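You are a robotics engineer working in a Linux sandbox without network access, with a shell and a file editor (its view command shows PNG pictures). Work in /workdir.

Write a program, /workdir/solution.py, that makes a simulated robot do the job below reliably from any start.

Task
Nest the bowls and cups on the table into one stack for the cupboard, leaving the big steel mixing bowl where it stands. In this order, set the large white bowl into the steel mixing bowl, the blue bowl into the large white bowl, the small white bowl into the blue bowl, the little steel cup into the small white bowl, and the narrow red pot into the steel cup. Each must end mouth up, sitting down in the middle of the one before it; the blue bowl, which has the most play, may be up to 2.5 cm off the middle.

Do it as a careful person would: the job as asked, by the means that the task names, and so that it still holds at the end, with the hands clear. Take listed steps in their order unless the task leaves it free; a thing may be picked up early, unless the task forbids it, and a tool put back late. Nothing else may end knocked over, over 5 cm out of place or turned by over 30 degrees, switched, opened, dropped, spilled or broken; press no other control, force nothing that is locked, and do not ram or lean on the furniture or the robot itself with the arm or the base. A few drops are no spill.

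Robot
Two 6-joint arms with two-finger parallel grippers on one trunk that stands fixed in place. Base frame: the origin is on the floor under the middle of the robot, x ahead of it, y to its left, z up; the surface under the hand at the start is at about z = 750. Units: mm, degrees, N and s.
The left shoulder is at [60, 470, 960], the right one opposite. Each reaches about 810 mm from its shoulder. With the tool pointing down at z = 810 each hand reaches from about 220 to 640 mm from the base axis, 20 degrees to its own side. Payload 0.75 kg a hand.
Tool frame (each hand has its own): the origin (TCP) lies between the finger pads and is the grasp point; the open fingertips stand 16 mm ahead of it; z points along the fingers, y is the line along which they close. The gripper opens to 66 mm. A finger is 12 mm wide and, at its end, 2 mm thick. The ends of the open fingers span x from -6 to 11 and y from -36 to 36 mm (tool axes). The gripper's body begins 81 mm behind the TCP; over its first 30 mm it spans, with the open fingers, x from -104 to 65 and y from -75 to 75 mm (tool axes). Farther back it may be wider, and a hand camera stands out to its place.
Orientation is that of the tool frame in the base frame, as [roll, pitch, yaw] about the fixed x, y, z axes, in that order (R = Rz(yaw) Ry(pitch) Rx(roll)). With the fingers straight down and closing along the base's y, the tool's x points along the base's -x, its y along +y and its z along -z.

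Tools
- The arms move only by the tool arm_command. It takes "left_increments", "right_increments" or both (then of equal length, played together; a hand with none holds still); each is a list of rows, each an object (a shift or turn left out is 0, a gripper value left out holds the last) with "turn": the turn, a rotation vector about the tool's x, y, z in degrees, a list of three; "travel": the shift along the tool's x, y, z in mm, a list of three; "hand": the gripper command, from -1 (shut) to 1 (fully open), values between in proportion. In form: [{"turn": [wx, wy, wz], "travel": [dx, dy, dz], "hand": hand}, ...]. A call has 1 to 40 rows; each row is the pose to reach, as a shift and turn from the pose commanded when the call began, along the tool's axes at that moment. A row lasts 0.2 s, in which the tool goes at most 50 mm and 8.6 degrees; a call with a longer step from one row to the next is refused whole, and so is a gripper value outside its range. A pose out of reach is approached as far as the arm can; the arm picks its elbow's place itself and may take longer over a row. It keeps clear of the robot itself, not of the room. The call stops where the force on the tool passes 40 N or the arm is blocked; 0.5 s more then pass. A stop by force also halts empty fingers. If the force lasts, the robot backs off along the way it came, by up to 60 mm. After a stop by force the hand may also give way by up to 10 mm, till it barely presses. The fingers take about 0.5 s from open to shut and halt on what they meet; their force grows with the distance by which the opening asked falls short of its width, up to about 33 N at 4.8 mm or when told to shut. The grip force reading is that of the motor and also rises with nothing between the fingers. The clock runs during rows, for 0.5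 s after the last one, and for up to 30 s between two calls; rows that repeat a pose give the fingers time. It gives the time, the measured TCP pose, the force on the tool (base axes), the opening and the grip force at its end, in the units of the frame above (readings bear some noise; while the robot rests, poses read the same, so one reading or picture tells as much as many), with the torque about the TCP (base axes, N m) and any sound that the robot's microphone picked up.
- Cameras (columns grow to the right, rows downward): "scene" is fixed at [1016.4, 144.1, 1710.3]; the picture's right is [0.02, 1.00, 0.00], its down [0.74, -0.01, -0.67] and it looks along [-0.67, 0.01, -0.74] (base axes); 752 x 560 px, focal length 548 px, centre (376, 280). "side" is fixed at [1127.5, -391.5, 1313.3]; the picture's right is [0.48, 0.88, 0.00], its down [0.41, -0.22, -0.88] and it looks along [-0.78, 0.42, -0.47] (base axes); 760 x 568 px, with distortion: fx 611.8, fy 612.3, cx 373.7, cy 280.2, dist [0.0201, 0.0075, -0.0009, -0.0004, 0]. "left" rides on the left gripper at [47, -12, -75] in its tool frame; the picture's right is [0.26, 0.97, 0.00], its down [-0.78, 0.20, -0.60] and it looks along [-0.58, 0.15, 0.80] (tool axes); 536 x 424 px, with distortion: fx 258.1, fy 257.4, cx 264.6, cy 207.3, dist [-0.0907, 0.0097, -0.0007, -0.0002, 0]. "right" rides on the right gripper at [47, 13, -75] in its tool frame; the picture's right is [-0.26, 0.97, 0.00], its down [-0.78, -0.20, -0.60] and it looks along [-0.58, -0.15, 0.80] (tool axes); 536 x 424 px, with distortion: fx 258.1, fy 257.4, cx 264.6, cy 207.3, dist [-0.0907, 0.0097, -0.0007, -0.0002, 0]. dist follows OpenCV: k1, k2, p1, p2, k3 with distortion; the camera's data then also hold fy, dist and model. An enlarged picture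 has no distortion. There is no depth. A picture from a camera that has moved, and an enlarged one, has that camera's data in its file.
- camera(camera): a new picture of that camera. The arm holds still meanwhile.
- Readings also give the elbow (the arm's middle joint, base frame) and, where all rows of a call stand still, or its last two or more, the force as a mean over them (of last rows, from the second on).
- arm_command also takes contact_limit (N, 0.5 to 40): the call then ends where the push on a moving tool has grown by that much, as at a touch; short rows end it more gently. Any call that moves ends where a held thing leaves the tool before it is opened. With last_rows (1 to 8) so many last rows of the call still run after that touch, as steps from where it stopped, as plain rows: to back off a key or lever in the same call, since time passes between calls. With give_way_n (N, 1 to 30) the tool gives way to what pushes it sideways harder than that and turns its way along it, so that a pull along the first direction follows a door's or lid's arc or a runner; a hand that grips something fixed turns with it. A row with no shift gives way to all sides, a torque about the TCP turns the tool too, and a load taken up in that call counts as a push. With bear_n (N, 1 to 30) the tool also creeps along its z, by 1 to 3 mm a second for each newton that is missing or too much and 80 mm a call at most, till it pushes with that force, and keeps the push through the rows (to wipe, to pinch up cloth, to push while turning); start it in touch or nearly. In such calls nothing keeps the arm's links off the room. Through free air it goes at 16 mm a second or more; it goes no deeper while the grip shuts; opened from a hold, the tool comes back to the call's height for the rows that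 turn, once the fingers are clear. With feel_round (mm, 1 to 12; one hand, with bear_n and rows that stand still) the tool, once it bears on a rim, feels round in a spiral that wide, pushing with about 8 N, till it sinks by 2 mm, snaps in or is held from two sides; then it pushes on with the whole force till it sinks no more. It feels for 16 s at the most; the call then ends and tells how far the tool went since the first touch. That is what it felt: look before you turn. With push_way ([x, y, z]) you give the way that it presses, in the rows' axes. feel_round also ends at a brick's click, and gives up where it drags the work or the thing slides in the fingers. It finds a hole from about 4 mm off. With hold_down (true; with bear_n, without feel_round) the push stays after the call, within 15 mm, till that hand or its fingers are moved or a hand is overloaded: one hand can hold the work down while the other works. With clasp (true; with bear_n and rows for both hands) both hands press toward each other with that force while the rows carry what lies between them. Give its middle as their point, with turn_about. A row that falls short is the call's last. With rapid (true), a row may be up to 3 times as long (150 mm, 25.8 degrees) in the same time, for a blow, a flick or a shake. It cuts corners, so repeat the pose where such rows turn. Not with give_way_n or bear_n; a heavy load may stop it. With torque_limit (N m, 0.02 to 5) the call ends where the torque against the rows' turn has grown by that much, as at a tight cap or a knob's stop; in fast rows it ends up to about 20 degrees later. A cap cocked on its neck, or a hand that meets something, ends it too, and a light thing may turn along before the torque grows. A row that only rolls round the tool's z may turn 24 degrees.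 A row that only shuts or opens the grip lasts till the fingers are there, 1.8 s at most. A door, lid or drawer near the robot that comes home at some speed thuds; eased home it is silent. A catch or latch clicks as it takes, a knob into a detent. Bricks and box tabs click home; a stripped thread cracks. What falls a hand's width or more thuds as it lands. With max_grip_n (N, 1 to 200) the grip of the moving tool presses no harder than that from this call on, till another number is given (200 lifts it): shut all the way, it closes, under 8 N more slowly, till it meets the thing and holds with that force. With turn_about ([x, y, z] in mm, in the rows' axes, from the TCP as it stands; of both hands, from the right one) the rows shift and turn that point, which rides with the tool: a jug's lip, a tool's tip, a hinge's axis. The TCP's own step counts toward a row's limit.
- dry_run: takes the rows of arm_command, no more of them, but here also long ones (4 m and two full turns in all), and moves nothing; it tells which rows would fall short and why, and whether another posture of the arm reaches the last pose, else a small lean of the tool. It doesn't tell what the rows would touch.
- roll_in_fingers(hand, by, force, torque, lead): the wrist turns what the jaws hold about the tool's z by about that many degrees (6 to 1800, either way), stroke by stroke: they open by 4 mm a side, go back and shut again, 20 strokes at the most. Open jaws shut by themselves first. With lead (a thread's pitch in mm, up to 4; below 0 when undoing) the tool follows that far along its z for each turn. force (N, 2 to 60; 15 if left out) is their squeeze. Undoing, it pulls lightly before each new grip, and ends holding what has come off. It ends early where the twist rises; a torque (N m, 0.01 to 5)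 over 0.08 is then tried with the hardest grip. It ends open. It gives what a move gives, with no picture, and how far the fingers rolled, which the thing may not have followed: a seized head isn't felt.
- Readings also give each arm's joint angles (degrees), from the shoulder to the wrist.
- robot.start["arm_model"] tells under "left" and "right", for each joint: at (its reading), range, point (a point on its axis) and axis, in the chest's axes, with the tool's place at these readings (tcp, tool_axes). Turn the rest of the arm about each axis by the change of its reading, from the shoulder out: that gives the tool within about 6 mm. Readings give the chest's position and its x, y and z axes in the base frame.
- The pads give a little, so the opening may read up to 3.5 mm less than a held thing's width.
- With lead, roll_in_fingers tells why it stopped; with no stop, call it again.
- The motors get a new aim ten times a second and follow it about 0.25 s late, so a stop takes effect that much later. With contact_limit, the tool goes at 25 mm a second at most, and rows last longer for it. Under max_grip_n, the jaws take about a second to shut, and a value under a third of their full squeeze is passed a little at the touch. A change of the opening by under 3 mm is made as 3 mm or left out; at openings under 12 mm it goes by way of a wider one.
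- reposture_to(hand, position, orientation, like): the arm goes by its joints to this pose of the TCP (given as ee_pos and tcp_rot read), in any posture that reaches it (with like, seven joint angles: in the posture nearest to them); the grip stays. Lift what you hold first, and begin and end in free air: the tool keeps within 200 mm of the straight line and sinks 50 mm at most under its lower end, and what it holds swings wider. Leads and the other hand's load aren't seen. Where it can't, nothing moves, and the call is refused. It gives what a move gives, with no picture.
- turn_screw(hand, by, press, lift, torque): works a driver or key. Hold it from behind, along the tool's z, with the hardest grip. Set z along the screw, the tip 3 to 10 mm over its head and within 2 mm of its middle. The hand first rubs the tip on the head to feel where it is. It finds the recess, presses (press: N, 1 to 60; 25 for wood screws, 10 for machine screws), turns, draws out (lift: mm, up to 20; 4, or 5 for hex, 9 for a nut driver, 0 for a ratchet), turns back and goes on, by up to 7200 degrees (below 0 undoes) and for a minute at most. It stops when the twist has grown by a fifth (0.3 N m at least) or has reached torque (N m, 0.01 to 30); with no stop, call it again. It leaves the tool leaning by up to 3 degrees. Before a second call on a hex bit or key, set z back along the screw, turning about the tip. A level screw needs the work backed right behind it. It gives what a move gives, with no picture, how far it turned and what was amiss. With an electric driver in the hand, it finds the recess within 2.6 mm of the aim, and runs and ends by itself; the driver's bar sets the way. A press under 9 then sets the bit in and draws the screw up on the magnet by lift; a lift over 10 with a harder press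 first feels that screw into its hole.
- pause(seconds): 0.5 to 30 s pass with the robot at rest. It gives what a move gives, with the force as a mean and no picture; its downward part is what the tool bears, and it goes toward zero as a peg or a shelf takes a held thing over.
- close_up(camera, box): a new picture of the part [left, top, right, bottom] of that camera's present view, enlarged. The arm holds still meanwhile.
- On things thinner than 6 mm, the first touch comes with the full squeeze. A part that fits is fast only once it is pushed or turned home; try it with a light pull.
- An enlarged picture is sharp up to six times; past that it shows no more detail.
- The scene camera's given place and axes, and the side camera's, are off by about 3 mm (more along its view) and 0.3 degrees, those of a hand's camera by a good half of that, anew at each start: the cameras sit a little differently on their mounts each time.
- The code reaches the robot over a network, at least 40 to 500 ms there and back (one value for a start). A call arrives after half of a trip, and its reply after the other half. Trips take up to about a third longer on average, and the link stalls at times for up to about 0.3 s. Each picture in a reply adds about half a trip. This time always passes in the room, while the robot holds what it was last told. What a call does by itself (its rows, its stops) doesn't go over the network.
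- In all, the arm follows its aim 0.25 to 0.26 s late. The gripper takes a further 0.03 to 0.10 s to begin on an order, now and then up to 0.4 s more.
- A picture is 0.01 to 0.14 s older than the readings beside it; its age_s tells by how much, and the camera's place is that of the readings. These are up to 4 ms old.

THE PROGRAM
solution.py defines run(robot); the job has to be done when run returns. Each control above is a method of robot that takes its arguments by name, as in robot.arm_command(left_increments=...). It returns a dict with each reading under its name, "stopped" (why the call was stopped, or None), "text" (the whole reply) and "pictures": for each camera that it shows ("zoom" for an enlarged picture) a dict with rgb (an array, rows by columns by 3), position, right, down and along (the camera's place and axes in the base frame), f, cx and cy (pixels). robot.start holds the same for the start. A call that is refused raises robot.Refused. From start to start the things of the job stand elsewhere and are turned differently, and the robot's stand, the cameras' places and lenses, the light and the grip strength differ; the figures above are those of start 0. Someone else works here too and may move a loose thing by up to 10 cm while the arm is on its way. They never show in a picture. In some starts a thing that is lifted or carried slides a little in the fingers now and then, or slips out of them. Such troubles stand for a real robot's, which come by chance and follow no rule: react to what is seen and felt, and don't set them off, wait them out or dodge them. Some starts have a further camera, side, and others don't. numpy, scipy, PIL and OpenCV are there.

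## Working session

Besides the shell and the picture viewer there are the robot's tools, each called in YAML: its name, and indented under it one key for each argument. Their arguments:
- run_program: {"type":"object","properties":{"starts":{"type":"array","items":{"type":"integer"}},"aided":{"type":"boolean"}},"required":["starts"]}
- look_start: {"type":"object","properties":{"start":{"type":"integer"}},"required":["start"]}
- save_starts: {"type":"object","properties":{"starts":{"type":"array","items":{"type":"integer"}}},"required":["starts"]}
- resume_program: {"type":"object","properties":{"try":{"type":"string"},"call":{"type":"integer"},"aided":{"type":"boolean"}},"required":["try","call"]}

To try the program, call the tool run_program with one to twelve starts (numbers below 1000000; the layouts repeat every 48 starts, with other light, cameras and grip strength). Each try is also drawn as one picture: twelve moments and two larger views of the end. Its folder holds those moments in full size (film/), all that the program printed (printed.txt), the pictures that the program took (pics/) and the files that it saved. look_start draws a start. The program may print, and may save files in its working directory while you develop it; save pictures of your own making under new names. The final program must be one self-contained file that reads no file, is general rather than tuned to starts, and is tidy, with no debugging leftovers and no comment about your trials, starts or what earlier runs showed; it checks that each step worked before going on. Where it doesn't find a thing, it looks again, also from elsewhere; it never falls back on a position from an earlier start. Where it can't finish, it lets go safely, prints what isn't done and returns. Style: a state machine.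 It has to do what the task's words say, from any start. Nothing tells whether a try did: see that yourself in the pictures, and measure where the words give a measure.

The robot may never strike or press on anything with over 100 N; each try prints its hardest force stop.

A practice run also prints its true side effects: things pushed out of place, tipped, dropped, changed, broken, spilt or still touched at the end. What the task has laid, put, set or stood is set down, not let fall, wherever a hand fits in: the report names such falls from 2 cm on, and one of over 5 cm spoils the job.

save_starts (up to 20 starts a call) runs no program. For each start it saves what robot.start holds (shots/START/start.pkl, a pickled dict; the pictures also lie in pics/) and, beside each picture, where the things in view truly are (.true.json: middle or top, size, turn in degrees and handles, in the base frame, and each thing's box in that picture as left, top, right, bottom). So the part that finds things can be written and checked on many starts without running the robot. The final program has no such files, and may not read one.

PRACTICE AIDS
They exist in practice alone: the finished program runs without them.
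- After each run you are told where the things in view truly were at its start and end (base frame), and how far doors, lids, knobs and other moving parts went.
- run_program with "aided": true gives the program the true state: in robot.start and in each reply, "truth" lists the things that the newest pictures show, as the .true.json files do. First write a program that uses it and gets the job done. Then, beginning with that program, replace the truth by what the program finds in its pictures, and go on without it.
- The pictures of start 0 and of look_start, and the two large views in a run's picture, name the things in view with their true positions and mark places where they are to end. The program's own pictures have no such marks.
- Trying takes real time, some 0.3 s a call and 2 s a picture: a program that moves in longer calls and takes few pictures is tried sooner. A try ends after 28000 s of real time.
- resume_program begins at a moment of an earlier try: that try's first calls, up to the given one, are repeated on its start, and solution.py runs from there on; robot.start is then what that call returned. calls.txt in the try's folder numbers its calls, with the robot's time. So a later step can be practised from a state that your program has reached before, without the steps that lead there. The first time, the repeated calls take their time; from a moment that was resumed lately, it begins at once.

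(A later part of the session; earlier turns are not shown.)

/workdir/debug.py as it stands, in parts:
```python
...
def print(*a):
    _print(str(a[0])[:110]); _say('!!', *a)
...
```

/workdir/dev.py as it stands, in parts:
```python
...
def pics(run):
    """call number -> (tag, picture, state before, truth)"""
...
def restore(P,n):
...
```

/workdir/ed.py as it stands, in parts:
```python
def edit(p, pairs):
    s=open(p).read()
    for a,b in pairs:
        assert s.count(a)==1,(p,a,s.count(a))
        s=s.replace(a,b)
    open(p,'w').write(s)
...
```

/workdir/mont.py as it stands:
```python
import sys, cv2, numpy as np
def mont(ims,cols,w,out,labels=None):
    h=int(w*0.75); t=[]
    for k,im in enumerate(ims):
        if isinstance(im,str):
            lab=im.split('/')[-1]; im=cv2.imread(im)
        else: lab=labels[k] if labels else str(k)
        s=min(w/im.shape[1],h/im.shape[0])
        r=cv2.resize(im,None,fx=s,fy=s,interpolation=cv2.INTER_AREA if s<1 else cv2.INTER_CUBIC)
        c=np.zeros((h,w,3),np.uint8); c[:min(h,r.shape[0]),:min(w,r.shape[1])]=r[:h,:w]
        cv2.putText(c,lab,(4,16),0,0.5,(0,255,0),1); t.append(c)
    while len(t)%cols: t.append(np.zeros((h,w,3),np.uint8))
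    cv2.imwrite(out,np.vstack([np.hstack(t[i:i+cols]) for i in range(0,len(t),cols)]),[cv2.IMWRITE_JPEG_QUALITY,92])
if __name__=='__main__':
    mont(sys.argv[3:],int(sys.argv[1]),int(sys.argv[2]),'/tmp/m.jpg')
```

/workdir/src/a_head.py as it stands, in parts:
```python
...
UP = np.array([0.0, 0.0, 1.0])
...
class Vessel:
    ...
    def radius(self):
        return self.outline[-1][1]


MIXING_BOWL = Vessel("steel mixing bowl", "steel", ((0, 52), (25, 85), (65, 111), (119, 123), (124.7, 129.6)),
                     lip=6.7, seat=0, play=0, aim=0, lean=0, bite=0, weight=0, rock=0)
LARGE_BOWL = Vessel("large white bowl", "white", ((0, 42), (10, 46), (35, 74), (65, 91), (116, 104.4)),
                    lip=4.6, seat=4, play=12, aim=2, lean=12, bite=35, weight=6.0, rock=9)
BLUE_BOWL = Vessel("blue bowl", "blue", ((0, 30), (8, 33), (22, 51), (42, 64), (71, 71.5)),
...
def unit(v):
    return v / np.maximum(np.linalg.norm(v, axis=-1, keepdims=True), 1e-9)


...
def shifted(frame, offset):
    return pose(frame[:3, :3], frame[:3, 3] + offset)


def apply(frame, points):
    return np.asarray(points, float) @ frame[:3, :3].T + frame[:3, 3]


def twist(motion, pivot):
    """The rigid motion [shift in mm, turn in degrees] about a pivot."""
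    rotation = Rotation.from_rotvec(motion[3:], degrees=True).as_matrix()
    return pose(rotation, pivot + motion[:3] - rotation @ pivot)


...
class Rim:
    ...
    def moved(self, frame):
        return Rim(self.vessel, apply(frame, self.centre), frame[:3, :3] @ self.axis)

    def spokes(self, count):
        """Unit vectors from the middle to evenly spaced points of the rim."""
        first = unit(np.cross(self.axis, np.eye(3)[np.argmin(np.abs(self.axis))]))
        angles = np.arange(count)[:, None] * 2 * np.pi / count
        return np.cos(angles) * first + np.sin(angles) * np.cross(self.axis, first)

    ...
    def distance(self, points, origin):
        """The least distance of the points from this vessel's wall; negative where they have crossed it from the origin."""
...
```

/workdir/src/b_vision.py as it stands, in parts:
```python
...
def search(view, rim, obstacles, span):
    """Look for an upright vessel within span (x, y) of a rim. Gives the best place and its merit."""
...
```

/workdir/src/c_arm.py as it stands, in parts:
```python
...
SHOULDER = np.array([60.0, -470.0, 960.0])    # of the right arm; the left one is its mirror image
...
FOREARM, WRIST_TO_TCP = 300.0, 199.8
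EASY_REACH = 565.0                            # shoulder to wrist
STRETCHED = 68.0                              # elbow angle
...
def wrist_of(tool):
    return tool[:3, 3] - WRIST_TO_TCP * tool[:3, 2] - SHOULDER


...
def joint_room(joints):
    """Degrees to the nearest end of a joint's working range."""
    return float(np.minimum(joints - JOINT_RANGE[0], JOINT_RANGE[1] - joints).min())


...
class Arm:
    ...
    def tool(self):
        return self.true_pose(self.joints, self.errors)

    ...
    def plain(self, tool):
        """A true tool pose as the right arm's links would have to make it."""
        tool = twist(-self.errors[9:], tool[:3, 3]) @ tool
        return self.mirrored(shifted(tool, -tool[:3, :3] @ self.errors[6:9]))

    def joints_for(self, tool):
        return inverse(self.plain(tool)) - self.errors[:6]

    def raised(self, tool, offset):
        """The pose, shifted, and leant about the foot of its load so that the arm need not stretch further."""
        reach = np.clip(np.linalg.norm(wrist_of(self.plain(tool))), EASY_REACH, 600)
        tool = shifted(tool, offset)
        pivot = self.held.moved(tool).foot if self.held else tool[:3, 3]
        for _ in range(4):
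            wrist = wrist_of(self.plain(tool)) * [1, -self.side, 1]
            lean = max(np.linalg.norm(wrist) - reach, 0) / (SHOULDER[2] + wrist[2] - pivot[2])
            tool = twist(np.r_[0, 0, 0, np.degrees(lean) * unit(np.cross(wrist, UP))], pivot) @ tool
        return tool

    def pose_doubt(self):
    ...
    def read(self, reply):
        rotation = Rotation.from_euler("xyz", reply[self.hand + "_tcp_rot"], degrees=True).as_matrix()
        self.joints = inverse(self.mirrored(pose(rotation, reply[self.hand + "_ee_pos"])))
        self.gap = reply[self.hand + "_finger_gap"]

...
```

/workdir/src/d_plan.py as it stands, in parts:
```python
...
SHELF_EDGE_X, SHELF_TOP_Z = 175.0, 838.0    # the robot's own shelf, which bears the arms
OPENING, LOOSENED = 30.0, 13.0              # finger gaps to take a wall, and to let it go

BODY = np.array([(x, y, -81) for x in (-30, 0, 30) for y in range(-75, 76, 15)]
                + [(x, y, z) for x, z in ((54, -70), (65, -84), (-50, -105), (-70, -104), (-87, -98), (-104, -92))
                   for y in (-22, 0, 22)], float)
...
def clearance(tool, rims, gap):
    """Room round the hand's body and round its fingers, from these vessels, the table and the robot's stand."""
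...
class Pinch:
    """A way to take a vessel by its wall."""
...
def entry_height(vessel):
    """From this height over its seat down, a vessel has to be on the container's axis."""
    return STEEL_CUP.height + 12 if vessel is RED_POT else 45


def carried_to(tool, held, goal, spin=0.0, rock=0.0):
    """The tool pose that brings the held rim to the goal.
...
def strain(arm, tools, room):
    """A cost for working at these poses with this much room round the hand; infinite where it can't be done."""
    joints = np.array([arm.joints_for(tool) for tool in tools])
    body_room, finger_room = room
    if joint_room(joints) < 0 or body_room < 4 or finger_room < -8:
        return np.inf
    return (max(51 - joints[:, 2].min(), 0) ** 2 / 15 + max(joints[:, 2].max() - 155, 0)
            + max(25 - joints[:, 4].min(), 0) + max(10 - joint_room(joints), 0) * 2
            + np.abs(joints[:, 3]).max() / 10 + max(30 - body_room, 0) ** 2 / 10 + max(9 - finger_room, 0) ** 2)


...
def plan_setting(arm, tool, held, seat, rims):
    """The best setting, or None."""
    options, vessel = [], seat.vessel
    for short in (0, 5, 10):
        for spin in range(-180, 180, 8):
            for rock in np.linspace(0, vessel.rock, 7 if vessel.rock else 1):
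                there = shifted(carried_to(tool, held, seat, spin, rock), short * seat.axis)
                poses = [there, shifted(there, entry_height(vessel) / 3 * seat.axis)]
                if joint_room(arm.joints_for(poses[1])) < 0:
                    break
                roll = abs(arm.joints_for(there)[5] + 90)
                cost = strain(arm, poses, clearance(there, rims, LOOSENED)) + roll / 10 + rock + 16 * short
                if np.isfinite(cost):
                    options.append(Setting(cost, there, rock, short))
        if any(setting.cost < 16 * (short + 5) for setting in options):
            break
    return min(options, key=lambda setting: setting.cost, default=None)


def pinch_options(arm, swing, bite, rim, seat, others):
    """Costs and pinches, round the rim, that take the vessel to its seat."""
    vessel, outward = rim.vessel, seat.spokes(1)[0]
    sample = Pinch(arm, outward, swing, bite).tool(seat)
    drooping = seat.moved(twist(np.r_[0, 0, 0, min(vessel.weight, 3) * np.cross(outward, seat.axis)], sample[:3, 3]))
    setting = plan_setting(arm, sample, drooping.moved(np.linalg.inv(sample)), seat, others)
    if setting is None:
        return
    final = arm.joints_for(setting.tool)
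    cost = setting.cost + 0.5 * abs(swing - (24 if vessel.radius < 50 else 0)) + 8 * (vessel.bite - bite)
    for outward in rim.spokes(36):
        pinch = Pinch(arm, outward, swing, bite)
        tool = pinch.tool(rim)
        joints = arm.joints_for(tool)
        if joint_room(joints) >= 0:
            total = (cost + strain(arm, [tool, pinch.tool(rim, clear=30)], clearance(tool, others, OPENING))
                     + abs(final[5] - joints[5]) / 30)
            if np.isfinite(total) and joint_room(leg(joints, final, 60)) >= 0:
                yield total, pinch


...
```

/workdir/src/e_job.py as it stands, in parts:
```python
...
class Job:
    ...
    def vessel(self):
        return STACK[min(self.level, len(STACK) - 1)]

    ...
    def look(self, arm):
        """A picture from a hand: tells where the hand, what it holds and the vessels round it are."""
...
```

```bash
cd /workdir && grep -n "" runs/016_start26/dbg.txt | cut -c1-190 | sed -n 150,290p
```

```text
150: 110 look l corr [0. 0. 0. 0. 0. 0.] 3:0.5/1.00 0.1s
151: held [-3.8 58.4 10.3] [22.9 11.8] gap 3.8 mid [406.3 215.3 784.2] ax [-0.4 -0.2] err [5.3 6.3 -0.8] T.tilt 1 [0. 0.]
152:== lift small white bowl call 110 t=204.2
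153: 111 go l [357. 184. 971.] [52. 26. 74. -14. 101. -3.] miss [1.4 0.1 0.8 -0.3 0.2 -0.5] F 12
154: 112 look l corr [0. 0. 0. 0. 0. 0.] 3:0.5/1.00 0.1s
155: held [-6.4 58. 12.9] [22.1 14.8] gap 3.4 mid [406.8 213.1 934.3] ax [2.9 1.1] err [6.8 7.1 -0.7] T.tilt 4 [2. 2.]
156:== carry small white bowl call 112 t=207.6
157: 113 go l [579. 69. 976.] [42. 47. 38. -12. 66. -126.] miss [2.9 1. -0.9 -0.2 0.2 0.2] F 14
158: setting 45 7.5 0
159:== lower small white bowl call 113 t=216.3
160: 115 look l corr [0.5 0.1 -2. -0.1 0.1 -0. ] 0:0.3/0.66 1:0.3/1.00 2:0.2/0.96 3:0.5/1.00 0.2s
161: held [-6.6 57.9 12.9] [22.1 15.2] gap 3.5 mid [585.4 11.2 937.7] ax [-3.9 -3.3] err [6.4 5.2 -1.3] T.tilt 7 [-5. -5.]
162: 116 go l [581. 61. 899.] [42. 54. 38. -12. 64. -126.] miss [0.3 -2.5 0.7 -0.5 0. -0.4] F 16
163: 117 look l corr [-0.6 -0. 0.8 0.4 -0.2 -0.1] 0:0.3/0.93 1:0.4/1.00 2:0.2/0.98 3:0.5/1.00 0.2s
164: held [-7.3 57.3 13.7] [20.1 15.6] gap 3.4 mid [584.9 6.7 859.1] ax [-3.1 -7.1] err [4.9 5.7 0.1] T.tilt 8 [-5. -5.]
165: 118 go l [584. 62. 862.] [41. 60. 33. -10. 65. -127.] miss [2.1 -0.3 1.1 -0.1 -0.2 -0.2] F 4
166: TEXT 119 arm_command ['stopped in row 5 (left hand): the force on the tool passed its limit at 40 N (the readings are from after the stop); the commanded pose is now the measured one']
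167: 119 go l [583. 62. 866.] [41. 59. 32. -10. 66. -127.] miss [0.5 -0.4 4.6 -0.2 0.2 0.2] F 15
168:!! lower: stopped in row 5 (left hand): the force on the tool passed its limit at 40 N (the readings are from after the stop); the commanded pose is now the measured one
169:== recover small white bowl call 119 t=226.4
170:== lift small white bowl call 120 t=228.0
171: 121 go l [578. 70. 987.] [41. 47. 35. -10. 69. -127.] miss [0.6 3.2 13.2 -0.3 -1.1 0.4] F 6
172: 123 look l corr [-0.3 -0.8 -0.8 -0. 0. -0. ] 0:0.3/0.76 1:0.3/1.00 2:0.3/0.96 3:0.5/1.00 0.2s
173: held [-7.4 57.3 13.8] [19.7 15.5] gap 3.4 mid [586.7 12.3 957. ] ax [-6.2 -2.8] err [4.7 6.3 -1. ] T.tilt 8 [-7. -5.]
174:== carry small white bowl call 123 t=233.1
175: 124 go l [571. 68. 972.] [42. 48. 35. -11. 71. -122.] miss [-1. 0.9 -5.3 0.6 0.6 -0.1] F 14
176: setting 48 7.5 0
177:== lower small white bowl call 124 t=234.8
178: 126 look l corr [0.4 0.5 -0.2 -0. -0.2 0. ] 0:0.2/0.93 1:0.3/1.00 2:0.3/0.96 3:0.5/0.99 0.2s
179: held [-7.4 57.3 13.8] [19.8 15.5] gap 3.4 mid [581.6 12.1 934.4] ax [-3.4 -3.7] err [5.6 6.1 -0.6] T.tilt 6 [-5. -5.]
180: 127 go l [576. 61. 902.] [42. 56. 33. -12. 69. -121.] miss [-0.2 -1.6 2.8 -0.4 -0.4 -0.1] F 24
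181: 128 look l corr [-0.2 0.8 -0.1 0. 0. -0. ] 0:0.3/0.96 1:0.3/1.00 2:0.2/0.98 3:0.5/1.00 0.2s
182: held [-7.3 57.4 13.7] [20.2 15.5] gap 3.4 mid [584. 7.6 862.4] ax [-0.2 -6.1] err [5. 6.6 -0.6] T.tilt 6 [-2. -7.]
183: 129 go l [578. 62. 862.] [42. 59. 33. -12. 67. -121.] miss [-0.5 0. 1.1 -0. 0.1 0. ] F 22
184: 130 look l corr [-0. 0.7 0.1 -0.3 -0. -0. ] 1:0.1/0.89 2:0.2/0.97 3:0.5/1.00 0.2s
185: held [-7.3 57.3 13.8] [19.8 15.5] gap 3.4 mid [585. 8.9 820.8] ax [0.5 -7.4] err [5. 6.9 -0.2] T.tilt 8 [-2. -10.]
186:== release small white bowl call 130 t=243.4
187: 131 go l [580. 61. 856.] [42. 61. 31. -12. 67. -120.] miss [1.2 -0.9 3.6 -0.7 -0.4 0.6] F 15
188: 132 look l corr [0. 0. 0. 0. 0. 0.] 1:0.1/1.00 2:0.2/0.22 3:0.5/1.00 0.2s
189: held [-7.9 56.6 13.2] [18.4 14.2] gap 3.4 mid [587.8 7. 815. ] ax [-1.2 -6.1] err [3.8 8. 2. ] T.tilt 6 [-5. -5.]
190: 134 go l [581. 66. 884.] [42. 58. 31. -12. 70. -121.] miss [0.8 0.2 0.2 -0. 0. 0. ] F 11
191:== inspect steel cup call 134 t=251.9
192: 135 go l [580. 66. 945.] [42. 52. 32. -12. 70. -121.] miss [-0.2 0.9 0.3 0. 0. -0. ] F 17
193: 137 go l [293. 559. 1082.] [-20. -25. 110. 0. 90. -90.] miss [0.5 -0.1 0.4 0. -0.3 -0.1] F 14
194: STACK steel mix 1.0/0.91 mid [584.2 4.3 812.4] ax [0. 0.] err [3.2 6.3 0.4] T.tilt 0 [581.0, -2.0, 812.0]
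195: STACK large whi 1.0/1.00 mid [583.8 8.7 812. ] ax [0.2 -0. ] err [4.8 6.7 -0. ] T.tilt 0 [579.0, 2.0, 812.0]
196: STACK blue bowl 1.0/0.80 mid [587.2 4.4 800.5] ax [0.1 -0.1] err [4.2 6.4 -0.5] T.tilt 0 [583.0, -2.0, 801.0]
197: STACK small whi 1.0/1.00 mid [589.5 6.2 810.5] ax [0.1 -0.2] err [4.5 6.2 -0.5] T.tilt 0 [585.0, 0.0, 811.0]
198:== choose steel cup call 139 t=264.2
199: pinch left 30 24 [0.5 0.9 0. ]
200:== approach steel cup call 139 t=264.2
201: 140 go l [421. 36. 944.] [54. 25. 82. -13. 44. -145.] miss [-0.3 0.4 -0.2 0.1 -0.1 -0.1] F 19
202: 141 look l corr [0. -1.1 2.1 0.4 -0.3 0.4] 0:0.4/0.74 5:0.7/1.00 4:0.6/0.92 1:0.3/1.00 2:0.3/1.00 3:0.3/1.00 0.3s
203: 142 go l [421. 36. 854.] [54. 32. 89. -17. 31. -139.] miss [-0.7 -0.3 -0.4 0.2 -0.1 0.3] F 6
204: 143 look l corr [-0.4 -0.7 -2.1 0.2 0. 0.1] 0:0.2/1.00 4:0.7/0.90 0.3s
205: 144 go l [423. 35. 815.] [54. 36. 90. -20. 26. -136.] miss [2.5 0.6 0. 0.3 0. 0.5] F 7
206: 145 go l [420. 34. 812.] [54. 36. 90. -19. 24. -137.] miss [-0.3 -0.2 -2.4 -0.3 0.2 -0.1] F 20
207: 146 look l corr [0.3 0.8 -0.7 -0.2 -0.1 -0.1] 4:0.6/0.90 0.2s
208: 147 go l [420. 34. 815.] [54. 36. 90. -19. 25. -137.] miss [-0.3 -0.3 -0.2 -0.1 0. -0. ] F 9
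209: 148 look l corr [-0. -0.4 0.1 -0. -0. -0. ] 4:0.6/0.87 0.2s
210:== grip steel cup call 148 t=280.4
211: 150 look l corr [0. 0. 0. 0. 0. 0.] 4:0.4/1.00 0.1s
212: held [5.5 36.5 -6.9] [29.2 1.3] gap 4.2 mid [402.7 1.1 788.5] ax [1.2 0.8] err [3.7 5.1 -1.5] T.tilt 2 [2. 2.]
213:== lift steel cup call 150 t=281.8
214: 151 go l [421. 34. 968.] [54. 24. 78. -11. 49. -146.] miss [0.4 0.3 0.9 0.2 0.3 0.3] F 11
215: 152 look l corr [-0. 0.2 1.7 -0.3 -0.3 -0.2] 0:0.4/0.61 5:1.0/1.00 1:0.4/1.00 2:0.4/1.00 3:0.3/1.00 4:0.4/1.00 0.3s
216: held [5.6 34.1 -9. ] [28.7 0.1] gap 4.2 mid [403.5 3.8 944.5] ax [1.1 2. ] err [4.5 7.8 1.5] T.tilt 2 [2. 2.]
217:== carry steel cup call 152 t=285.1
218:!! carry: the steel cup cannot be set in as it is held
219:== recover steel cup call 152 t=285.1
220:== lift steel cup call 153 t=287.2
221: 154 look l corr [-0. 0.1 0. -0. -0. 0. ] 0:0.4/0.60 5:1.0/1.00 1:0.4/1.00 2:0.4/1.00 3:0.3/1.00 4:0.4/1.00 0.3s
222: held [5.6 33.9 -9.3] [28.6 0.1] gap 4.2 mid [403.5 4.2 944.8] ax [0.9 2.1] err [4.5 8.2 1.8] T.tilt 2 [2. 2.]
223:== put_back steel cup call 154 t=287.2
224: 155 go l [397. 36. 968.] [62. 31. 67. -28. 71. -102.] miss [-1. -0.1 0.8 -0.2 -0.2 -0.2] F 6
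225: 156 look l corr [-0.6 0.8 0.4 0.2 0.1 0.1] 0:0.3/0.79 1:0.3/1.00 2:0.4/1.00 3:0.4/1.00 4:0.4/0.95 0.3s
226: held [5.7 34. -8.8] [28.8 -0. ] gap 4.2 mid [400.4 3.3 941.5] ax [0.2 0. ] err [4.4 7.3 2.5] T.tilt 0
227: 157 go l [398. 36. 828.] [62. 41. 78. -33. 54. -91.] miss [0.5 0.4 -0.6 0.1 0.1 0.1] F 6
228: 158 look l corr [0. 0. 0. 0. 0. 0.] 4:0.4/0.98 0.2s
229: held [5.6 34.1 -9. ] [28.7 0.1] gap 4.2 mid [402.6 3.2 801.4] ax [0.2 -0.2] err [3.6 7.2 2.4] T.tilt 0
230: 159 go l [399. 35. 817.] [62. 42. 78. -34. 52. -89.] miss [1.1 -1.3 5.8 -0.1 -0.6 -0.3] F 13
231: 160 look l corr [0. 0. 0. 0. 0. 0.] 4:0.4/0.97 0.1s
232: held [5.7 34.1 -9. ] [28.6 0. ] gap 4.2 mid [403.3 1.5 790. ] ax [-0.5 0.1] err [3.3 7.5 2. ] T.tilt 0
233: 162 go l [398. 35. 851.] [62. 39. 77. -32. 56. -92.] miss [-0.1 0. -0.4 -0.1 0.3 0.3] F 9
234:== inspect steel cup call 162 t=301.0
235: 163 go l [397. 35. 945.] [62. 32. 69. -28. 68. -100.] miss [-0.1 0.5 0.2 -0. 0.1 0.1] F 9
236: 164 go l [290. 560. 1085.] [-20. -25. 110. -0. 90. -90.] miss [-0.5 0.6 0.9 0.3 -0.2 -0. ] F 13
237: STACK steel mix 1.0/0.91 mid [584.2 4.3 812.4] ax [0. 0.] err [3.2 6.3 0.4] T.tilt 0 [581.0, -2.0, 812.0]
238: STACK large whi 1.0/1.00 mid [583.8 8.7 812. ] ax [0.2 -0. ] err [4.8 6.7 -0. ] T.tilt 0 [579.0, 2.0, 812.0]
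239: STACK blue bowl 1.0/0.80 mid [587.1 4.4 800.5] ax [0.2 0. ] err [4.1 6.4 -0.5] T.tilt 0 [583.0, -2.0, 801.0]
240: STACK small whi 1.0/1.00 mid [589.5 6.2 810.5] ax [0. -0.2] err [4.5 6.2 -0.5] T.tilt 0 [585.0, 0.0, 811.0]
241:== survey steel cup call 166 t=308.8
242:== choose steel cup call 167 t=308.8
243: pinch left 30 24 [0.5 0.9 0. ]
244:== approach steel cup call 167 t=308.8
245: 168 go l [423. 33. 945.] [54. 26. 81. -11. 45. -146.] miss [-0.5 -0.7 0.2 0.1 0.1 -0.1] F 19
246: 169 look l corr [0.9 -0.8 0.3 0.1 0.3 0.1] 0:0.4/0.71 5:0.8/1.00 1:0.3/1.00 2:0.3/1.00 3:0.3/1.00 4:0.6/0.95 0.3s
247: 170 go l [425. 34. 855.] [54. 32. 88. -16. 31. -140.] miss [1.6 -0.4 0.6 -0.2 -0.1 0.1] F 7
248: 171 look l corr [-0.9 -0.3 -1.7 0.2 0.1 0.1] 0:0.2/1.00 4:0.6/0.92 0.3s
249: 172 go l [423. 32. 816.] [54. 36. 89. -19. 26. -137.] miss [0.1 -0.8 0.8 -0. 0. 0.1] F 7
250: 173 look l corr [0.4 0.4 -0.2 -0.2 -0. -0. ] 4:0.6/0.92 0.2s
251:== grip steel cup call 173 t=325.0
252: 175 look l corr [0. 0. 0. 0. 0. 0.] 4:0.4/1.00 0.2s
253: held [5.6 36.3 -6.8] [29.6 1.1] gap 4.2 mid [405.3 0.3 788.1] ax [1.7 1. ] err [3.3 5.3 -0.9] T.tilt 3 [2. 2.]
254:== lift steel cup call 175 t=326.4
255: 176 go l [423. 33. 967.] [54. 24. 79. -11. 48. -147.] miss [-0.3 0.2 0.2 -0.2 0.2 0.2] F 9
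256: 177 look l corr [0.5 0.1 1.2 -0.3 -0.3 -0.1] 0:0.4/0.67 5:1.0/1.00 1:0.4/1.00 2:0.4/1.00 3:0.4/1.00 4:0.4/1.00 0.3s
257: held [5.7 34. -8.6] [29.3 0. ] gap 4.2 mid [406. 2.4 943.4] ax [1.6 2.5] err [5. 7.4 1.4] T.tilt 3 [2. 2.]
258:== carry steel cup call 177 t=329.9
259:!! carry: the steel cup cannot be set in as it is held
260:== recover steel cup call 177 t=329.9
261:== lift steel cup call 178 t=331.9
262: 179 look l corr [-0.4 0. 0.1 -0. -0.1 -0.1] 0:0.4/0.68 5:1.0/1.00 1:0.4/1.00 2:0.4/1.00 3:0.4/1.00 4:0.4/1.00 0.2s
263: held [5.6 33.8 -9. ] [29.1 0.1] gap 4.2 mid [405.6 2.3 944.5] ax [1.2 2.6] err [4.6 7.3 1.5] T.tilt 3 [2. 3.]
264:== put_back steel cup call 179 t=331.9
265: 180 go l [399. 33. 968.] [62. 32. 66. -28. 71. -103.] miss [-1.2 -0.7 0.8 -0. -0. -0.1] F 2
266: 181 look l corr [0. 0.1 0.4 0.2 -0. 0. ] 0:0.3/0.78 1:0.3/1.00 2:0.5/1.00 3:0.4/1.00 4:0.4/0.95 0.2s
267: held [5.8 33.9 -8.7] [29.3 -0.1] gap 4.2 mid [402.5 0.6 941.1] ax [0.2 -0.2] err [4.5 7.6 2.1] T.tilt 0
268: 182 go l [401. 34. 830.] [62. 41. 77. -34. 53. -91.] miss [1.3 -0.5 0.7 -0.1 -0. 0.1] F 7
269: 183 look l corr [0. 0. 0. 0. 0. 0.] 4:0.4/0.99 0.1s
270: held [5.7 34.1 -8.6] [29.3 0. ] gap 4.2 mid [405.2 0.2 803.1] ax [0.1 0. ] err [3.2 6.2 2.1] T.tilt 0
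271: 184 go l [402. 33. 817.] [62. 42. 78. -35. 52. -89.] miss [1.4 -0.9 5.6 -0.3 -0.4 0.1] F 12
272: 185 look l corr [0. 0. 0. 0. 0. 0.] 4:0.4/0.96 0.1s
273: held [5.7 34.1 -8.7] [29.2 0.1] gap 4.2 mid [405.3 -0.2 789.8] ax [-0.3 0.1] err [3.3 6.8 1.8] T.tilt 0
274: 187 go l [400. 34. 852.] [62. 39. 77. -33. 55. -92.] miss [-0.2 -0.3 0.1 -0.1 0.1 0.1] F 9
275:== inspect steel cup call 187 t=345.2
276: 188 go l [400. 34. 945.] [62. 32. 70. -29. 67. -100.] miss [-0.1 0.7 -0.1 -0. 0.1 0.2] F 10
277: 189 go l [291. 559. 1085.] [-20. -25. 110. -0. 90. -90.] miss [-0.7 -0.1 0.2 0.1 0. -0.1] F 12
278: STACK steel mix 1.0/0.92 mid [584.2 4.3 812.4] ax [0. 0.] err [3.2 6.3 0.4] T.tilt 0 [581.0, -2.0, 812.0]
279: STACK large whi 1.0/1.00 mid [583.8 8.7 812. ] ax [0.2 -0. ] err [4.8 6.7 -0. ] T.tilt 0 [579.0, 2.0, 812.0]
280: STACK blue bowl 1.0/0.79 mid [587.1 4.4 800.5] ax [0.2 0. ] err [4.1 6.4 -0.5] T.tilt 0 [583.0, -2.0, 801.0]
281: STACK small whi 1.0/1.00 mid [589.5 6.2 810.5] ax [0. -0.2] err [4.5 6.2 -0.5] T.tilt 0 [585.0, 0.0, 811.0]
282:== survey steel cup call 191 t=353.0
283:== choose steel cup call 192 t=353.0
284: pinch left 30 24 [0.5 0.9 0. ]
285:== approach steel cup call 192 t=353.0
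286: 193 go l [423. 34. 945.] [54. 26. 81. -11. 45. -146.] miss [-0.7 0.1 -0.2 0.3 0.1 -0.3] F 18
287: 194 look l corr [0.4 -0.5 0.7 0.1 0.2 0.1] 0:0.4/0.80 5:0.8/1.00 1:0.3/0.97 2:0.3/1.00 3:0.2/1.00 4:0.6/0.89 0.3s
288: 195 go l [425. 34. 856.] [54. 32. 88. -16. 31. -141.] miss [0.8 -0.8 1.2 -0.1 0.1 0.2] F 8
289: 196 look l corr [-0.9 -0.1 -2.2 0.2 0.1 0.2] 0:0.2/1.00 4:0.6/0.90 0.2s
290: 197 go l [423. 33. 815.] [54. 36. 89. -19. 26. -137.] miss [-0.2 -0.1 0.1 0.1 -0. 0.1] F 7
```

```bash
cd /workdir && cat dev.py t_plan.py t_reach.py ed.py; grep -n "pinch" runs/016_start26/dbg.txt
```

```text
import glob
from util import *
from mont import mont
import types,sys
_m=types.ModuleType('sol'); sys.modules['sol']=_m
exec(compile(''.join(open(f).read() for f in sorted(glob.glob('/workdir/src/*.py'))),'sol','exec'),_m.__dict__)
globals().update({k:v for k,v in _m.__dict__.items() if not k.startswith('__')})
np.set_printoptions(precision=2,suppress=True,linewidth=200)
def true_rims(T): return [Rim(v,np.r_[T[n]['centre'][:2],T[n]['foot_top_z'][0]+v.height],UP) for v,n in zip(STACK,NAMES)]
def draw(view,rims,obst=(),col=(0,255,0),im=None,s=2):
    if im is None:
        im=cv2.resize(view.rgb[:,:,::-1].clip(0,255).astype(np.uint8),None,fx=s,fy=s,interpolation=cv2.INTER_CUBIC)
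    for r in rims:
        for e in contours(view,r,list(rims)+list(obst)):
            if e.worth<1: continue
            for u in (e.pixels+0.5)*s-0.5: cv2.circle(im,(int(u[0]*16),int(u[1]*16)),24,col,-1,cv2.LINE_AA,4)
    return im
def pics(run):
    """call number -> (tag, picture, state before, truth)"""
    out={}; n=-1; st=None
    for name,tag,k,o in readlog(run):
        if name=='state': st=k; continue
        n+=1
        for c,p in o['pictures'].items():
            p=dict(p,rgb=cv2.imdecode(p['rgb'],1))
            if n==0: out['start_'+c]=p
            else: out[n]=(tag,p,st if c in HANDS else None,o.get('truth'),c)
        if n==0: out['start']=dict(o,pictures={c:out['start_'+c] for c in o['pictures']})
    return out
class FakeRobot:
    def __init__(s,P): s.start=P['start']; s.P=P
    def camera(s,camera): return {'pictures':{camera:s.pic}}
def restore(P,n):
    tag,p,st,truth,c=P[n]
    r=FakeRobot(P); r.pic=p
    job=Job(r); arm=job.arms[HANDS.index(st['hand'])]; job.arm=arm
    job.level=st['level']; job.rims={STACK[i]:Rim(STACK[i],c,a) for i,c,a in st['rims']}
    arm.errors=st['errors'].copy(); arm.covariance=st['cov'].copy(); arm.gap=st['gap']; arm.looked_from=st['looked']
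    arm.held=st['held'] and Rim(STACK[st['held'][0]],*st['held'][1:])
    return job,arm
from dev import *
import time
class R: pass
off=np.array([float(x) for x in os.environ.get('OFF','0,0').split(',')]+[0])
for i in map(int,sys.argv[1:]):
    s,T=load(i); r=R(); r.start=s; arms=[Arm(r,h) for h in HANDS]; rims=true_rims(T); rims[0]=replace(rims[0],centre=rims[0].centre+off); t=time.time(); out=f'{i} {rims[0].centre[:2]}\n'
    for k in range(1,6):
        seat=seat_in(rims[k-1],STACK[k]); p=plan_pinch(arms,rims[k],seat,rims); oth=rims[:k]+rims[k+1:]
        if not p: out+=f'   {k} NONE\n'
        else:
            tool=p.tool(rims[k]); 
            w=p.wall(rims[k]); droop=rims[k].moved(twist(np.r_[0,0,0,(3 if k<4 else 1)*np.cross(p.outward,UP)],tool[:3,3]))
            S=plan_setting(p.arm,tool,droop.moved(np.linalg.inv(tool)),seat,oth)
            out+=f'   {k} {p.arm.hand[0]} sw{p.swing} b{p.bite} {p.arm.joints_for(tool).astype(int)} cl{np.round(clearance(tool,oth,30))} -> '+(f'{p.arm.joints_for(S.tool).astype(int)} cl{np.round(clearance(S.tool,oth,13))} rock{S.rock:.1f} sh{S.short} c{S.cost:.0f}\n' if S else 'NO SETTING\n')
        rims[k]=seat
    import re; print(re.sub(' +',' ',out),round(time.time()-t,1),end=' | ')
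from dev import *
class R: pass
s,T=load(26); r=R(); r.start=s; arm=Arm(r,'right'); rims=true_rims(T)
st=[rims[0]]
for k in range(1,6): st.append(seat_in(st[-1],STACK[k]))
for k,bites,rocks in ((2,(24,),(12,15,18,21,24,27)),(3,(21,),(3,6,9,12,15)),(4,(22,26),(0,)),(5,(17,20),(0,1.5,3)),(1,(36,),(4.5,6,7.5,9))):
  for bite in bites:
    v=replace(STACK[k],bite=bite); seat=replace(st[k],vessel=v); print(v.name,bite)
    for rock in rocks:
        out=f'  rock {rock:4}'
        for swing in range(0,49,6):
            p=Pinch(arm,seat.spokes(1)[0],swing); tool=p.tool(seat)
            held=seat.moved(twist(np.r_[0,0,0,(3 if k<4 else 0.5)*np.cross(p.outward,UP)],tool[:3,3])).moved(np.linalg.inv(tool))
            c=[carried_to(tool,held,seat,spin,rock) for spin in range(-180,180,6)]
            c=[t for t in c if joint_room(arm.joints_for(t))>0] or c[:1]
            b=max(c,key=lambda t:arm.joints_for(t)[2]); cl=clearance(b,st[:k],13)
            out+=f' |{swing}: e{arm.joints_for(b)[2]:.0f} b{cl[0]:.0f} f{cl[1]:.0f}'
        print(out)
def edit(p, pairs):
    s=open(p).read()
    for a,b in pairs:
        assert s.count(a)==1,(p,a,s.count(a))
        s=s.replace(a,b)
    open(p,'w').write(s)
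def tail(p, marker, text):
    s=open(p).read(); open(p,'w').write(s[:s.index(marker)]+text)
10: pinch left 18 35 [-0.5 0.9 0. ]
51: pinch right 30 19 [-0.5 -0.9 0. ]
74: pinch right 30 19 [-0.9 0.5 0. ]
97: pinch right 30 25 [-0.9 0.5 0. ]
141: pinch left 24 16 [-0.9 -0.5 0. ]
199: pinch left 30 24 [0.5 0.9 0. ]
243: pinch left 30 24 [0.5 0.9 0. ]
284: pinch left 30 24 [0.5 0.9 0. ]
322: pinch left 30 24 [0.5 0.9 0. ]
363: pinch left 30 24 [0.5 0.9 0. ]
404: pinch left 30 24 [0.5 0.9 0. ]
442: pinch left 30 24 [0.5 0.9 0. ]
483: pinch left 30 24 [0.5 0.9 0. ]
524: pinch right 30 24 [0.5 -0.9 -0. ]
```

```bash
cd /workdir && (time python3 t_plan.py $(seq 0 23) > /tmp/p0.txt) 2>&1 | grep real & cd /workdir && python3 t_plan.py $(seq 24 47) > /tmp/p1.txt; wait; cat /tmp/p0.txt /tmp/p1.txt > /tmp/plan.txt; python3 - <<'E'
import re
full={1:35,2:25,3:22,4:24,5:17}
cur=None
for l in open('/tmp/plan.txt').read().replace('| ','|\n').split('\n'):
    m=re.match(r'^(\d+) \[',l)
    if m: cur=l; continue
    m=re.match(r' (\d) (\w) sw(\d+) b(\d+)',l)
    if m:
        k=int(m[1]); c=re.search(r' c(\d+)$',l)
        cl=[float(x) for x in re.search(r'cl\[([^\]]*)\]',l)[1].split()]
        if int(m[4])!=full[k] or not c or int(c[1])>45 or cl[0]<15 or cl[1]<5: print(cur,l)
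    elif 'NONE' in l: print(cur,l)
E
```

```text
real	5m55.285s
26 [580. 0.]  2 r sw30 b25 [ 24 33 98 -41 26 -88] cl[ 49. 125.] -> [ 41 62 32 -13 58 -156] cl[9. 9.] rock18.0 sh0 c106
26 [580. 0.]  3 l sw24 b16 [ 52 37 85 -14 80 0] cl[31. 96.] -> [ 42 59 34 -13 64 -128] cl[25. 5.] rock7.5 sh0 c60
26 [580. 0.]  4 r sw30 b24 [ 53 36 90 -21 26 -138] cl[32. 33.] -> [ 41 60 33 -10 56 -151] cl[14. 9.] rock0.0 sh0 c61
40 [530. 50.]  2 r sw30 b25 [ 33 30 103 -47 28 -74] cl[ 49. 125.] -> [ 48 62 32 -16 60 -149] cl[9. 9.] rock18.0 sh0 c106
```

```bash
cd /workdir && cat > /tmp/a.py <<'E'
import sys; sys.path.insert(0,'/workdir')
from dev import *
P=pics('016_start26')
job,arm=restore(P,152); job.look(arm)
seat=job.seat; print(arm.held.centre, np.degrees(arm.held.axis))
for held,name in ((arm.held,'real'),):
  for spin in range(-180,180,8):
    t=carried_to(arm.tool,held,seat,spin,0); j=arm.joints_for(t)
    if joint_room(j)>-8: print(spin,j.round(),round(joint_room(j)),np.round(clearance(t,job.known,13),1), [round(r.distance(apply(t,BODY),t[:3,3])) for r in job.known])
out=seat.spokes(1)[0]
for sw in (18,24,30):
  for bite in (24,18):
    sample=Pinch(arm,out,sw,bite).tool(seat)
    dr=seat.moved(twist(np.r_[0,0,0,1.2*np.cross(out,seat.axis)],sample[:3,3])).moved(np.linalg.inv(sample))
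    S=plan_setting(arm,sample,dr,seat,job.known)
    print(sw,bite,dr.centre,np.degrees(dr.axis),S and (S.cost,S.short,arm.joints_for(S.tool).round(),clearance(S.tool,job.known,13)))
E
python3 /tmp/a.py; cat util.py
```

```text
import pickle, json, numpy as np, glob, os
NAMES=['steel mixing bowl','serving bowl','fruit bowl','cereal bowl','dosing cup','spoon pot']
def load(i):
    s=pickle.load(open(f'shots/{i}/start.pkl','rb'))
    T={}
    for f in glob.glob(f'shots/{i}/pics/*.true.json'):
        for t in json.load(open(f))['things']:
            if 'centre' in t: T[t['name']]=t
    return s,T
import cv2
def loadpic(path):
    p=json.load(open(path[:-4]+'.json'))
    for k in ('position','right','down','along','dist'):
        if k in p: p[k]=np.array(p[k],float)
    p['rgb']=cv2.imread(path)[:,:,::-1].copy()
    return p
def proj(p,X):
    d=np.asarray(X,float)-p['position']
    z=d@p['along']; x=d@p['right']/z; y=d@p['down']/z
    if 'dist' in p:
        k1,k2,p1,p2,k3=p['dist']; r2=x*x+y*y; k=1+k1*r2+k2*r2*r2
        x,y=x*k+2*p1*x*y+p2*(r2+2*x*x),y*k+p1*(r2+2*y*y)+2*p2*x*y
    return np.stack([p['cx']+p['f']*x,p['cy']+p.get('fy',p['f'])*y],-1)
def readlog(d):
    f=open(d+'/log.pkl','rb'); L=[]
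    while True:
        try: L.append(pickle.load(f))
        except EOFError: return L
from scipy.spatial.transform import Rotation as Rot
def camtool(o,p,h):
    R=Rot.from_euler('xyz',o[h+'_tcp_rot'],degrees=True).as_matrix()
    q=dict(p); q['position']=R.T@(p['position']-o[h+'_ee_pos'])
    for k in ('right','down','along'): q[k]=R.T@p[k]
    return qTraceback (most recent call last):
  File "/tmp/a.py", line 3, in <module>
    P=pics('016_start26')
  File "/workdir/dev.py", line 21, in pics
    for name,tag,k,o in readlog(run):
                        ~~~~~~~^^^^^
  File "/workdir/util.py", line 25, in readlog
    f=open(d+'/log.pkl','rb'); L=[]
FileNotFoundError: [Errno 2] No such file or directory: '016_start26/log.pkl'
```

```bash
cd /workdir && sed -i "s#pics('016#pics('runs/016#" /tmp/a.py && python3 /tmp/a.py
```

```text
[ 5.59 34.11 -8.94] [ 28.68   0.15 -49.6 ]
4 [  41.   67.   20.   -7.   64. -160.] -2 [11.2 11.9] [11, 280, 31, 76, 68]
12 [  42.   67.   20.  -12.   65. -150.] -2 [10.9 11.9] [11, 273, 31, 76, 68]
18 24 [ 2.11 38.04 -5.63] [ 17.66   4.2  -54.35] None
18 18 [ 1.37 37.91  0.44] [ 17.66   4.2  -54.35] None
24 24 [ 2.77 38.05 -5.99] [ 23.24   4.2  -52.2 ] None
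24 18 [ 1.8  37.93  0.14] [ 23.24   4.2  -52.2 ] None
30 24 [ 3.41 38.07 -6.53] [ 28.57   4.2  -49.49] (np.float64(88.44322101252521), 0, array([  42.,   62.,   29.,  -12.,   60., -142.]), (12.570536109209325, 9.366159981939148))
30 18 [ 2.21 37.94 -0.3 ] [ 28.57   4.2  -49.49] (np.float64(63.13483200649599), 0, array([  42.,   61.,   31.,  -12.,   60., -142.]), (18.910833708791785, 13.647597261685156))
```

```bash
cd /workdir && cat > t_held.py <<'E'
import sys,re
for run in sys.argv[1:]:
    L=open(run+'/dbg.txt').read().split('\n'); last=None; pinch=None; seen=set()
    for l in L:
        if l.startswith(' pinch'): pinch=' '.join(l.split()[1:4])
        if l.startswith(' held'): last=l[:l.index('mid')]
        if l.startswith('== carry'):
            nm=l[9:l.index(' call')]
            if (nm,pinch) not in seen: print(f'{nm:18}',run[-8:],pinch,last)
            seen.add((nm,pinch))
E
python3 t_held.py runs/01[1-6]* | sort -s -k1,1
```

```text
blue bowl          1_start1 right 6 [-0.6  held [-0.7 -62.8 17.3] [5.5 -17.2] gap 5.4 
blue bowl          1_start2 right 6 [-0.6  held [11.4 -65.4 20.3] [9.3 -16.6] gap 5.4 
blue bowl          1_start5 right 18 [-0.2  held [-9.4 -63.8 18.3] [15.6 -19.7] gap 4.8 
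large white bowl   1_start1 left 0 [-0.9  held [9.6 97.4 8.6] [0.7 13.6] gap 5.8 
large white bowl   1_start2 left 0 [-0.9  held [13.2 97.1 10.6] [0.7 14.7] gap 5.0 
large white bowl   _start26 left 18 [-0.5  held [-1.4 100.1 2.8] [17.4 11.8] gap 4.3 
large white bowl   1_start5 left 0 [-0.9  held [6.1 95.1 7.2] [1.1 11.4] gap 4.8 
red pot            1_start1 left 24 [0.8  held [2.9 27.9 5.1] [20.3 2.9] gap 4.0 
red pot            1_start5 right 30 [-0.5  held [6. -28.5 3.5] [28.3 0.3] gap 5.1 
small white bowl   1_start1 left 0 [-0.2  held [-1.1 55.7 18.5] [0.6 15.3] gap 3.2 
small white bowl   1_start5 left 0 [-0.6  held [0.5 58.7 18.5] [0.5 15.1] gap 5.1 
steel cup          1_start1 left 18 [0.  held [2.4 34.1 10.1] [13. 4.5] gap 1.8 
steel cup          1_start5 left 24 [0.6  held [6.6 33.7 -4.6] [22.6 -1.1] gap 3.7 Traceback (most recent call last):
  File "/workdir/t_held.py", line 3, in <module>
    L=open(run+'/dbg.txt').read().split('\n'); last=None; pinch=None; seen=set()
      ~~~~^^^^^^^^^^^^^^^^
FileNotFoundError: [Errno 2] No such file or directory: 'runs/012_start5/dbg.txt'
```

```bash
cd /workdir && python3 t_held.py runs/01[3-6]* | sort -s -k1,1
```

```text
Traceback (most recent call last):
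  File "/workdir/t_held.py", line 3, in <module>
    L=open(run+'/dbg.txt').read().split('\n'); last=None; pinch=None; seen=set()
      ~~~~^^^^^^^^^^^^^^^^
FileNotFoundError: [Errno 2] No such file or directory: 'runs/013_start5/dbg.txt'
```

```bash
cd /workdir && python3 t_held.py runs/016* | sort -s -k1,1
```

```text
blue bowl          6_start2 right 18 25  held [2.3 -65.6 13.5] [16.7 -16.9] gap 5.9 
blue bowl          _start26 right 30 25  held [-0.3 -64.4 9.4] [27.6 -15.4] gap 7.4 
blue bowl          _start39 right 18 25  held [-11. -64.6 16.9] [12.2 -22.9] gap 4.9 
blue bowl          _start41 right 0 25  held [5.9 -65.1 11.9] [1.3 -16.3] gap 3.4 
large white bowl   6_start2 left 0 35  held [10.4 97.8 8. ] [2.1 14.6] gap 5.4 
large white bowl   _start26 left 18 35  held [10.7 98.3 0.6] [18.7 10.2] gap 4.5 
large white bowl   _start39 left 0 35  held [12.7 95.9 9.1] [2.9 14.2] gap 4.9 
large white bowl   _start41 left 0 35  held [18.1 97.4 7.5] [4.9 13.8] gap 3.8 
red pot            6_start2 right 30 17  held [9.9 -28.6 1.4] [25.6 -1.4] gap 5.2 
red pot            _start39 left 24 17  held [4. 26.8 -1.7] [22.3 -1.5] gap 3.8 
red pot            _start41 right 24 17  held [5. -29.3 0.5] [21.6 -1.8] gap 5.6 
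small white bowl   6_start2 left 0 22  held [-7.8 53.6 15.8] [-3.7 16.2] gap 3.4 
small white bowl   _start26 left 24 16  held [-6.4 58. 12.9] [22.1 14.8] gap 3.4 
small white bowl   _start39 left 0 22  held [-3.8 56.2 15. ] [-2.5 15.5] gap 3.4 
small white bowl   _start41 left 0 22  held [1.8 57.2 10. ] [0.7 14.1] gap 3.2 
steel cup          6_start2 left 18 24  held [3.7 32.7 -7.8] [18.1 1.8] gap 2.5 
steel cup          _start26 left 30 24  held [5.6 34.1 -9. ] [28.7 0.1] gap 4.2 
steel cup          _start26 right 30 24  held [5.9 -33.3 -9.2] [28.9 -0.7] gap 5.1 
steel cup          _start39 left 18 24  held [7.1 34.3 -5.7] [16.8 1.6] gap 4.9 
steel cup          _start41 right 0 24  held [3.7 -36.6 -5.2] [0. -3.7] gap 4.1 
```

```bash
cd /workdir && grep -n "radius < 50\|radius > 50" src/*.py; python3 - <<'E'
from ed import *
edit('src/a_head.py',[("""        return self.outline[-1][1]

""","""        return self.outline[-1][1]

    @property
    def narrow(self):
        return self.radius < 50

""")])
import re,glob
for f in glob.glob('src/[b-e]*.py'):
    s=open(f).read(); open(f,'w').write(s.replace('vessel.radius < 50','vessel.narrow'))
edit('src/c_arm.py',[("EASY_REACH = 565.0                            # shoulder to wrist","EASY_REACH, FULL_REACH = 565.0, 597.0         # shoulder to wrist"),
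('''    def raised(self, tool, offset):
        """The pose, shifted, and leant about the foot of its load so that the arm need not stretch further."""
        reach = np.clip(np.linalg.norm(wrist_of(self.plain(tool))), EASY_REACH, 600)
        tool = shifted(tool, offset)
        pivot = self.held.moved(tool).foot if self.held else tool[:3, 3]
        for _ in range(4):
            wrist = wrist_of(self.plain(tool)) * [1, -self.side, 1]
            lean = max(np.linalg.norm(wrist) - reach, 0) / (SHOULDER[2] + wrist[2] - pivot[2])
            tool = twist(np.r_[0, 0, 0, np.degrees(lean) * unit(np.cross(wrist, UP))], pivot) @ tool
        return tool
''','''    def span(self, tool):
        """From the shoulder to the wrist."""
        return wrist_of(self.plain(tool)) * [1, -self.side, 1]

    def leant(self, tool, pivot, reach):
        """The pose, leant about the pivot as far as it takes to bring the wrist within this reach."""
        for _ in range(4):
            span = self.span(tool)
            lean = (np.linalg.norm(span) - reach) / (SHOULDER[2] + span[2] - pivot[2])
            if lean < 1e-3:
                break
            tool = twist(np.r_[0, 0, 0, np.degrees(lean) * unit(np.cross(span, UP))], pivot) @ tool
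        return tool

    def raised(self, tool, offset):
        """The pose, shifted, and leant about the foot of its load so that the arm need not stretch further."""
        reach = np.clip(np.linalg.norm(self.span(tool)), EASY_REACH, FULL_REACH)
        tool = shifted(tool, offset)
        return self.leant(tool, self.held.moved(tool).foot if self.held else tool[:3, 3], reach)
''')])
edit('src/d_plan.py',[('''                there = shifted(carried_to(tool, held, seat, spin, rock), short * seat.axis)
                poses = [there, shifted(there, entry_height(vessel) / 3 * seat.axis)]
                if joint_room(arm.joints_for(poses[1])) < 0:
                    break
                roll = abs(arm.joints_for(there)[5] + 90)
                cost = strain(arm, poses, clearance(there, rims, LOOSENED)) + roll / 10 + rock + 16 * short
''','''                level = shifted(carried_to(tool, held, seat, spin, rock), short * seat.axis)
                lack = np.linalg.norm(arm.span(level)) - FULL_REACH
                if lack > MOST_LACK:
                    break
                there = arm.leant(level, seat.foot, FULL_REACH)
                joints = arm.joints_for(there)
                if joint_room(joints) < 0:
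                    break
                cost = (strain(arm, [there], clearance(there, rims, LOOSENED))
                        + abs(joints[5] + 90) / 10 + rock + 16 * short + 3 * max(lack, 0))
'''),
('''OPENING, LOOSENED = 30.0, 13.0              # finger gaps to take a wall, and to let it go
''','''OPENING, LOOSENED = 30.0, 13.0              # finger gaps to take a wall, and to let it go
MOST_LACK = 14.0                            # of reach, that leaning a vessel on its seat may make up for
'''),
("np.r_[0, 0, 0, min(vessel.weight, 3) * np.cross(outward, seat.axis)]","np.r_[0, 0, 0, (-1 if vessel.narrow else 3) * np.cross(outward, seat.axis)]"),
("+ 8 * (vessel.bite - bite)","+ 5 * vessel.weight * (vessel.bite - bite)"),
("max(51 - joints[:, 2].min(), 0)","max(52 - joints[:, 2].min(), 0)"),
])
edit('t_plan.py',[("(3 if k<4 else 1)","(3 if k<4 else -2)")])
E
python3 t_plan.py 26 40 & OFF=6,8 python3 t_plan.py 26 40 > /tmp/o.txt; wait; echo; cat /tmp/o.txt
```

```text
src/b_vision.py:115:               (0, vessel.radius - vessel.lip, -1, "light", 1.0 if vessel.radius < 50 else 0.3)]
src/d_plan.py:133:    cost = setting.cost + 0.5 * abs(swing - (24 if vessel.radius < 50 else 0)) + 8 * (vessel.bite - bite)
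src/e_job.py:119:            rim, tilt = self.rims[vessel], 0 if vessel is MIXING_BOWL else 5 if vessel.radius < 50 else 1.5
26 [580. 0.]
 1 l sw18 b35 [ 12 31 88 0 38 -145] cl[ 87. 146.] -> [ 43 53 42 -14 70 -108] cl[51. 8.] rock7.5 sh0 c19
 2 r sw30 b25 [ 24 33 98 -41 26 -88] cl[ 49. 125.] -> [ 41 62 32 -13 58 -156] cl[9. 9.] rock18.0 sh0 c103
 3 l sw24 b16 [ 52 37 85 -14 80 0] cl[31. 96.] -> [ 42 59 34 -13 64 -128] cl[25. 5.] rock7.5 sh0 c57
 4 r sw30 b24 [ 53 36 90 -21 26 -138] cl[32. 33.] -> [ 42 61 31 -12 59 -151] cl[13. 10.] rock0.0 sh0 c75
 5 r sw36 b17 [43 35 89 0 90 3] cl[ 74. 168.] -> [ 43 55 41 -15 49 -154] cl[20. 7.] rock0.0 sh0 c28
 18.8 | 40 [530. 50.]
 1 l sw0 b35 [ 16 19 107 1 41 -94] cl[90. 70.] -> [ 42 38 69 0 64 -87] cl[57. 10.] rock7.5 sh0 c8
 2 r sw30 b25 [ 33 30 103 -47 28 -74] cl[ 49. 125.] -> [ 48 62 32 -16 60 -149] cl[9. 9.] rock18.0 sh0 c103
 3 l sw0 b22 [ 41 5 139 -10 24 -58] cl[ 46. 137.] -> [ 42 46 57 0 68 -87] cl[44. 8.] rock7.5 sh0 c9
 4 l sw24 b24 [ 59 23 111 -33 30 -102] cl[30. 73.] -> [ 47 51 50 -23 72 -99] cl[26. 11.] rock0.0 sh0 c5
 5 l sw30 b17 [ 69 52 54 -12 44 -153] cl[ 45. 104.] -> [ 49 48 52 -29 69 -104] cl[32. 8.] rock0.0 sh0 c5
 13.0 | 
26 [586. 8.]
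 1 l sw18 b35 [ 12 31 88 0 38 -145] cl[ 87. 146.] -> [ 42 53 43 -14 69 -109] cl[51. 8.] rock7.5 sh0 c18
 2 r sw30 b19 [ 24 32 98 -40 26 -89] cl[ 55. 134.] -> [ 42 62 31 -14 59 -146] cl[14. 6.] rock15.0 sh0 c109
 3 l sw24 b16 [ 52 37 85 -14 80 0] cl[31. 96.] -> [ 41 59 35 -13 63 -129] cl[25. 5.] rock7.5 sh0 c55
 4 l sw30 b24 [ 54 37 88 -21 27 -138] cl[32. 31.] -> [ 41 61 30 -12 59 -152] cl[13. 10.] rock0.0 sh0 c73
 5 r sw36 b17 [43 35 89 0 90 3] cl[ 74. 177.] -> [ 43 59 33 -14 53 -155] cl[20. 7.] rock0.0 sh0 c47
 19.1 | 40 [536. 58.]
 1 l sw0 b35 [ 16 19 107 1 41 -94] cl[90. 70.] -> [ 41 38 69 0 64 -88] cl[57. 10.] rock7.5 sh0 c8
 2 r sw30 b19 [ 33 29 104 -46 29 -75] cl[ 55. 134.] -> [ 47 62 31 -13 58 -149] cl[14. 5.] rock15.0 sh0 c111
 3 l sw0 b22 [ 41 5 139 -10 24 -58] cl[ 46. 137.] -> [ 41 46 57 0 68 -88] cl[44. 8.] rock7.5 sh0 c9
 4 l sw24 b24 [ 59 23 111 -33 30 -102] cl[30. 79.] -> [ 46 50 51 -23 71 -100] cl[26. 11.] rock0.0 sh0 c5
 5 l sw30 b17 [ 69 52 54 -12 44 -153] cl[ 45. 114.] -> [ 48 48 53 -29 68 -105] cl[32. 8.] rock0.0 sh0 c5
 15.9 | 
```

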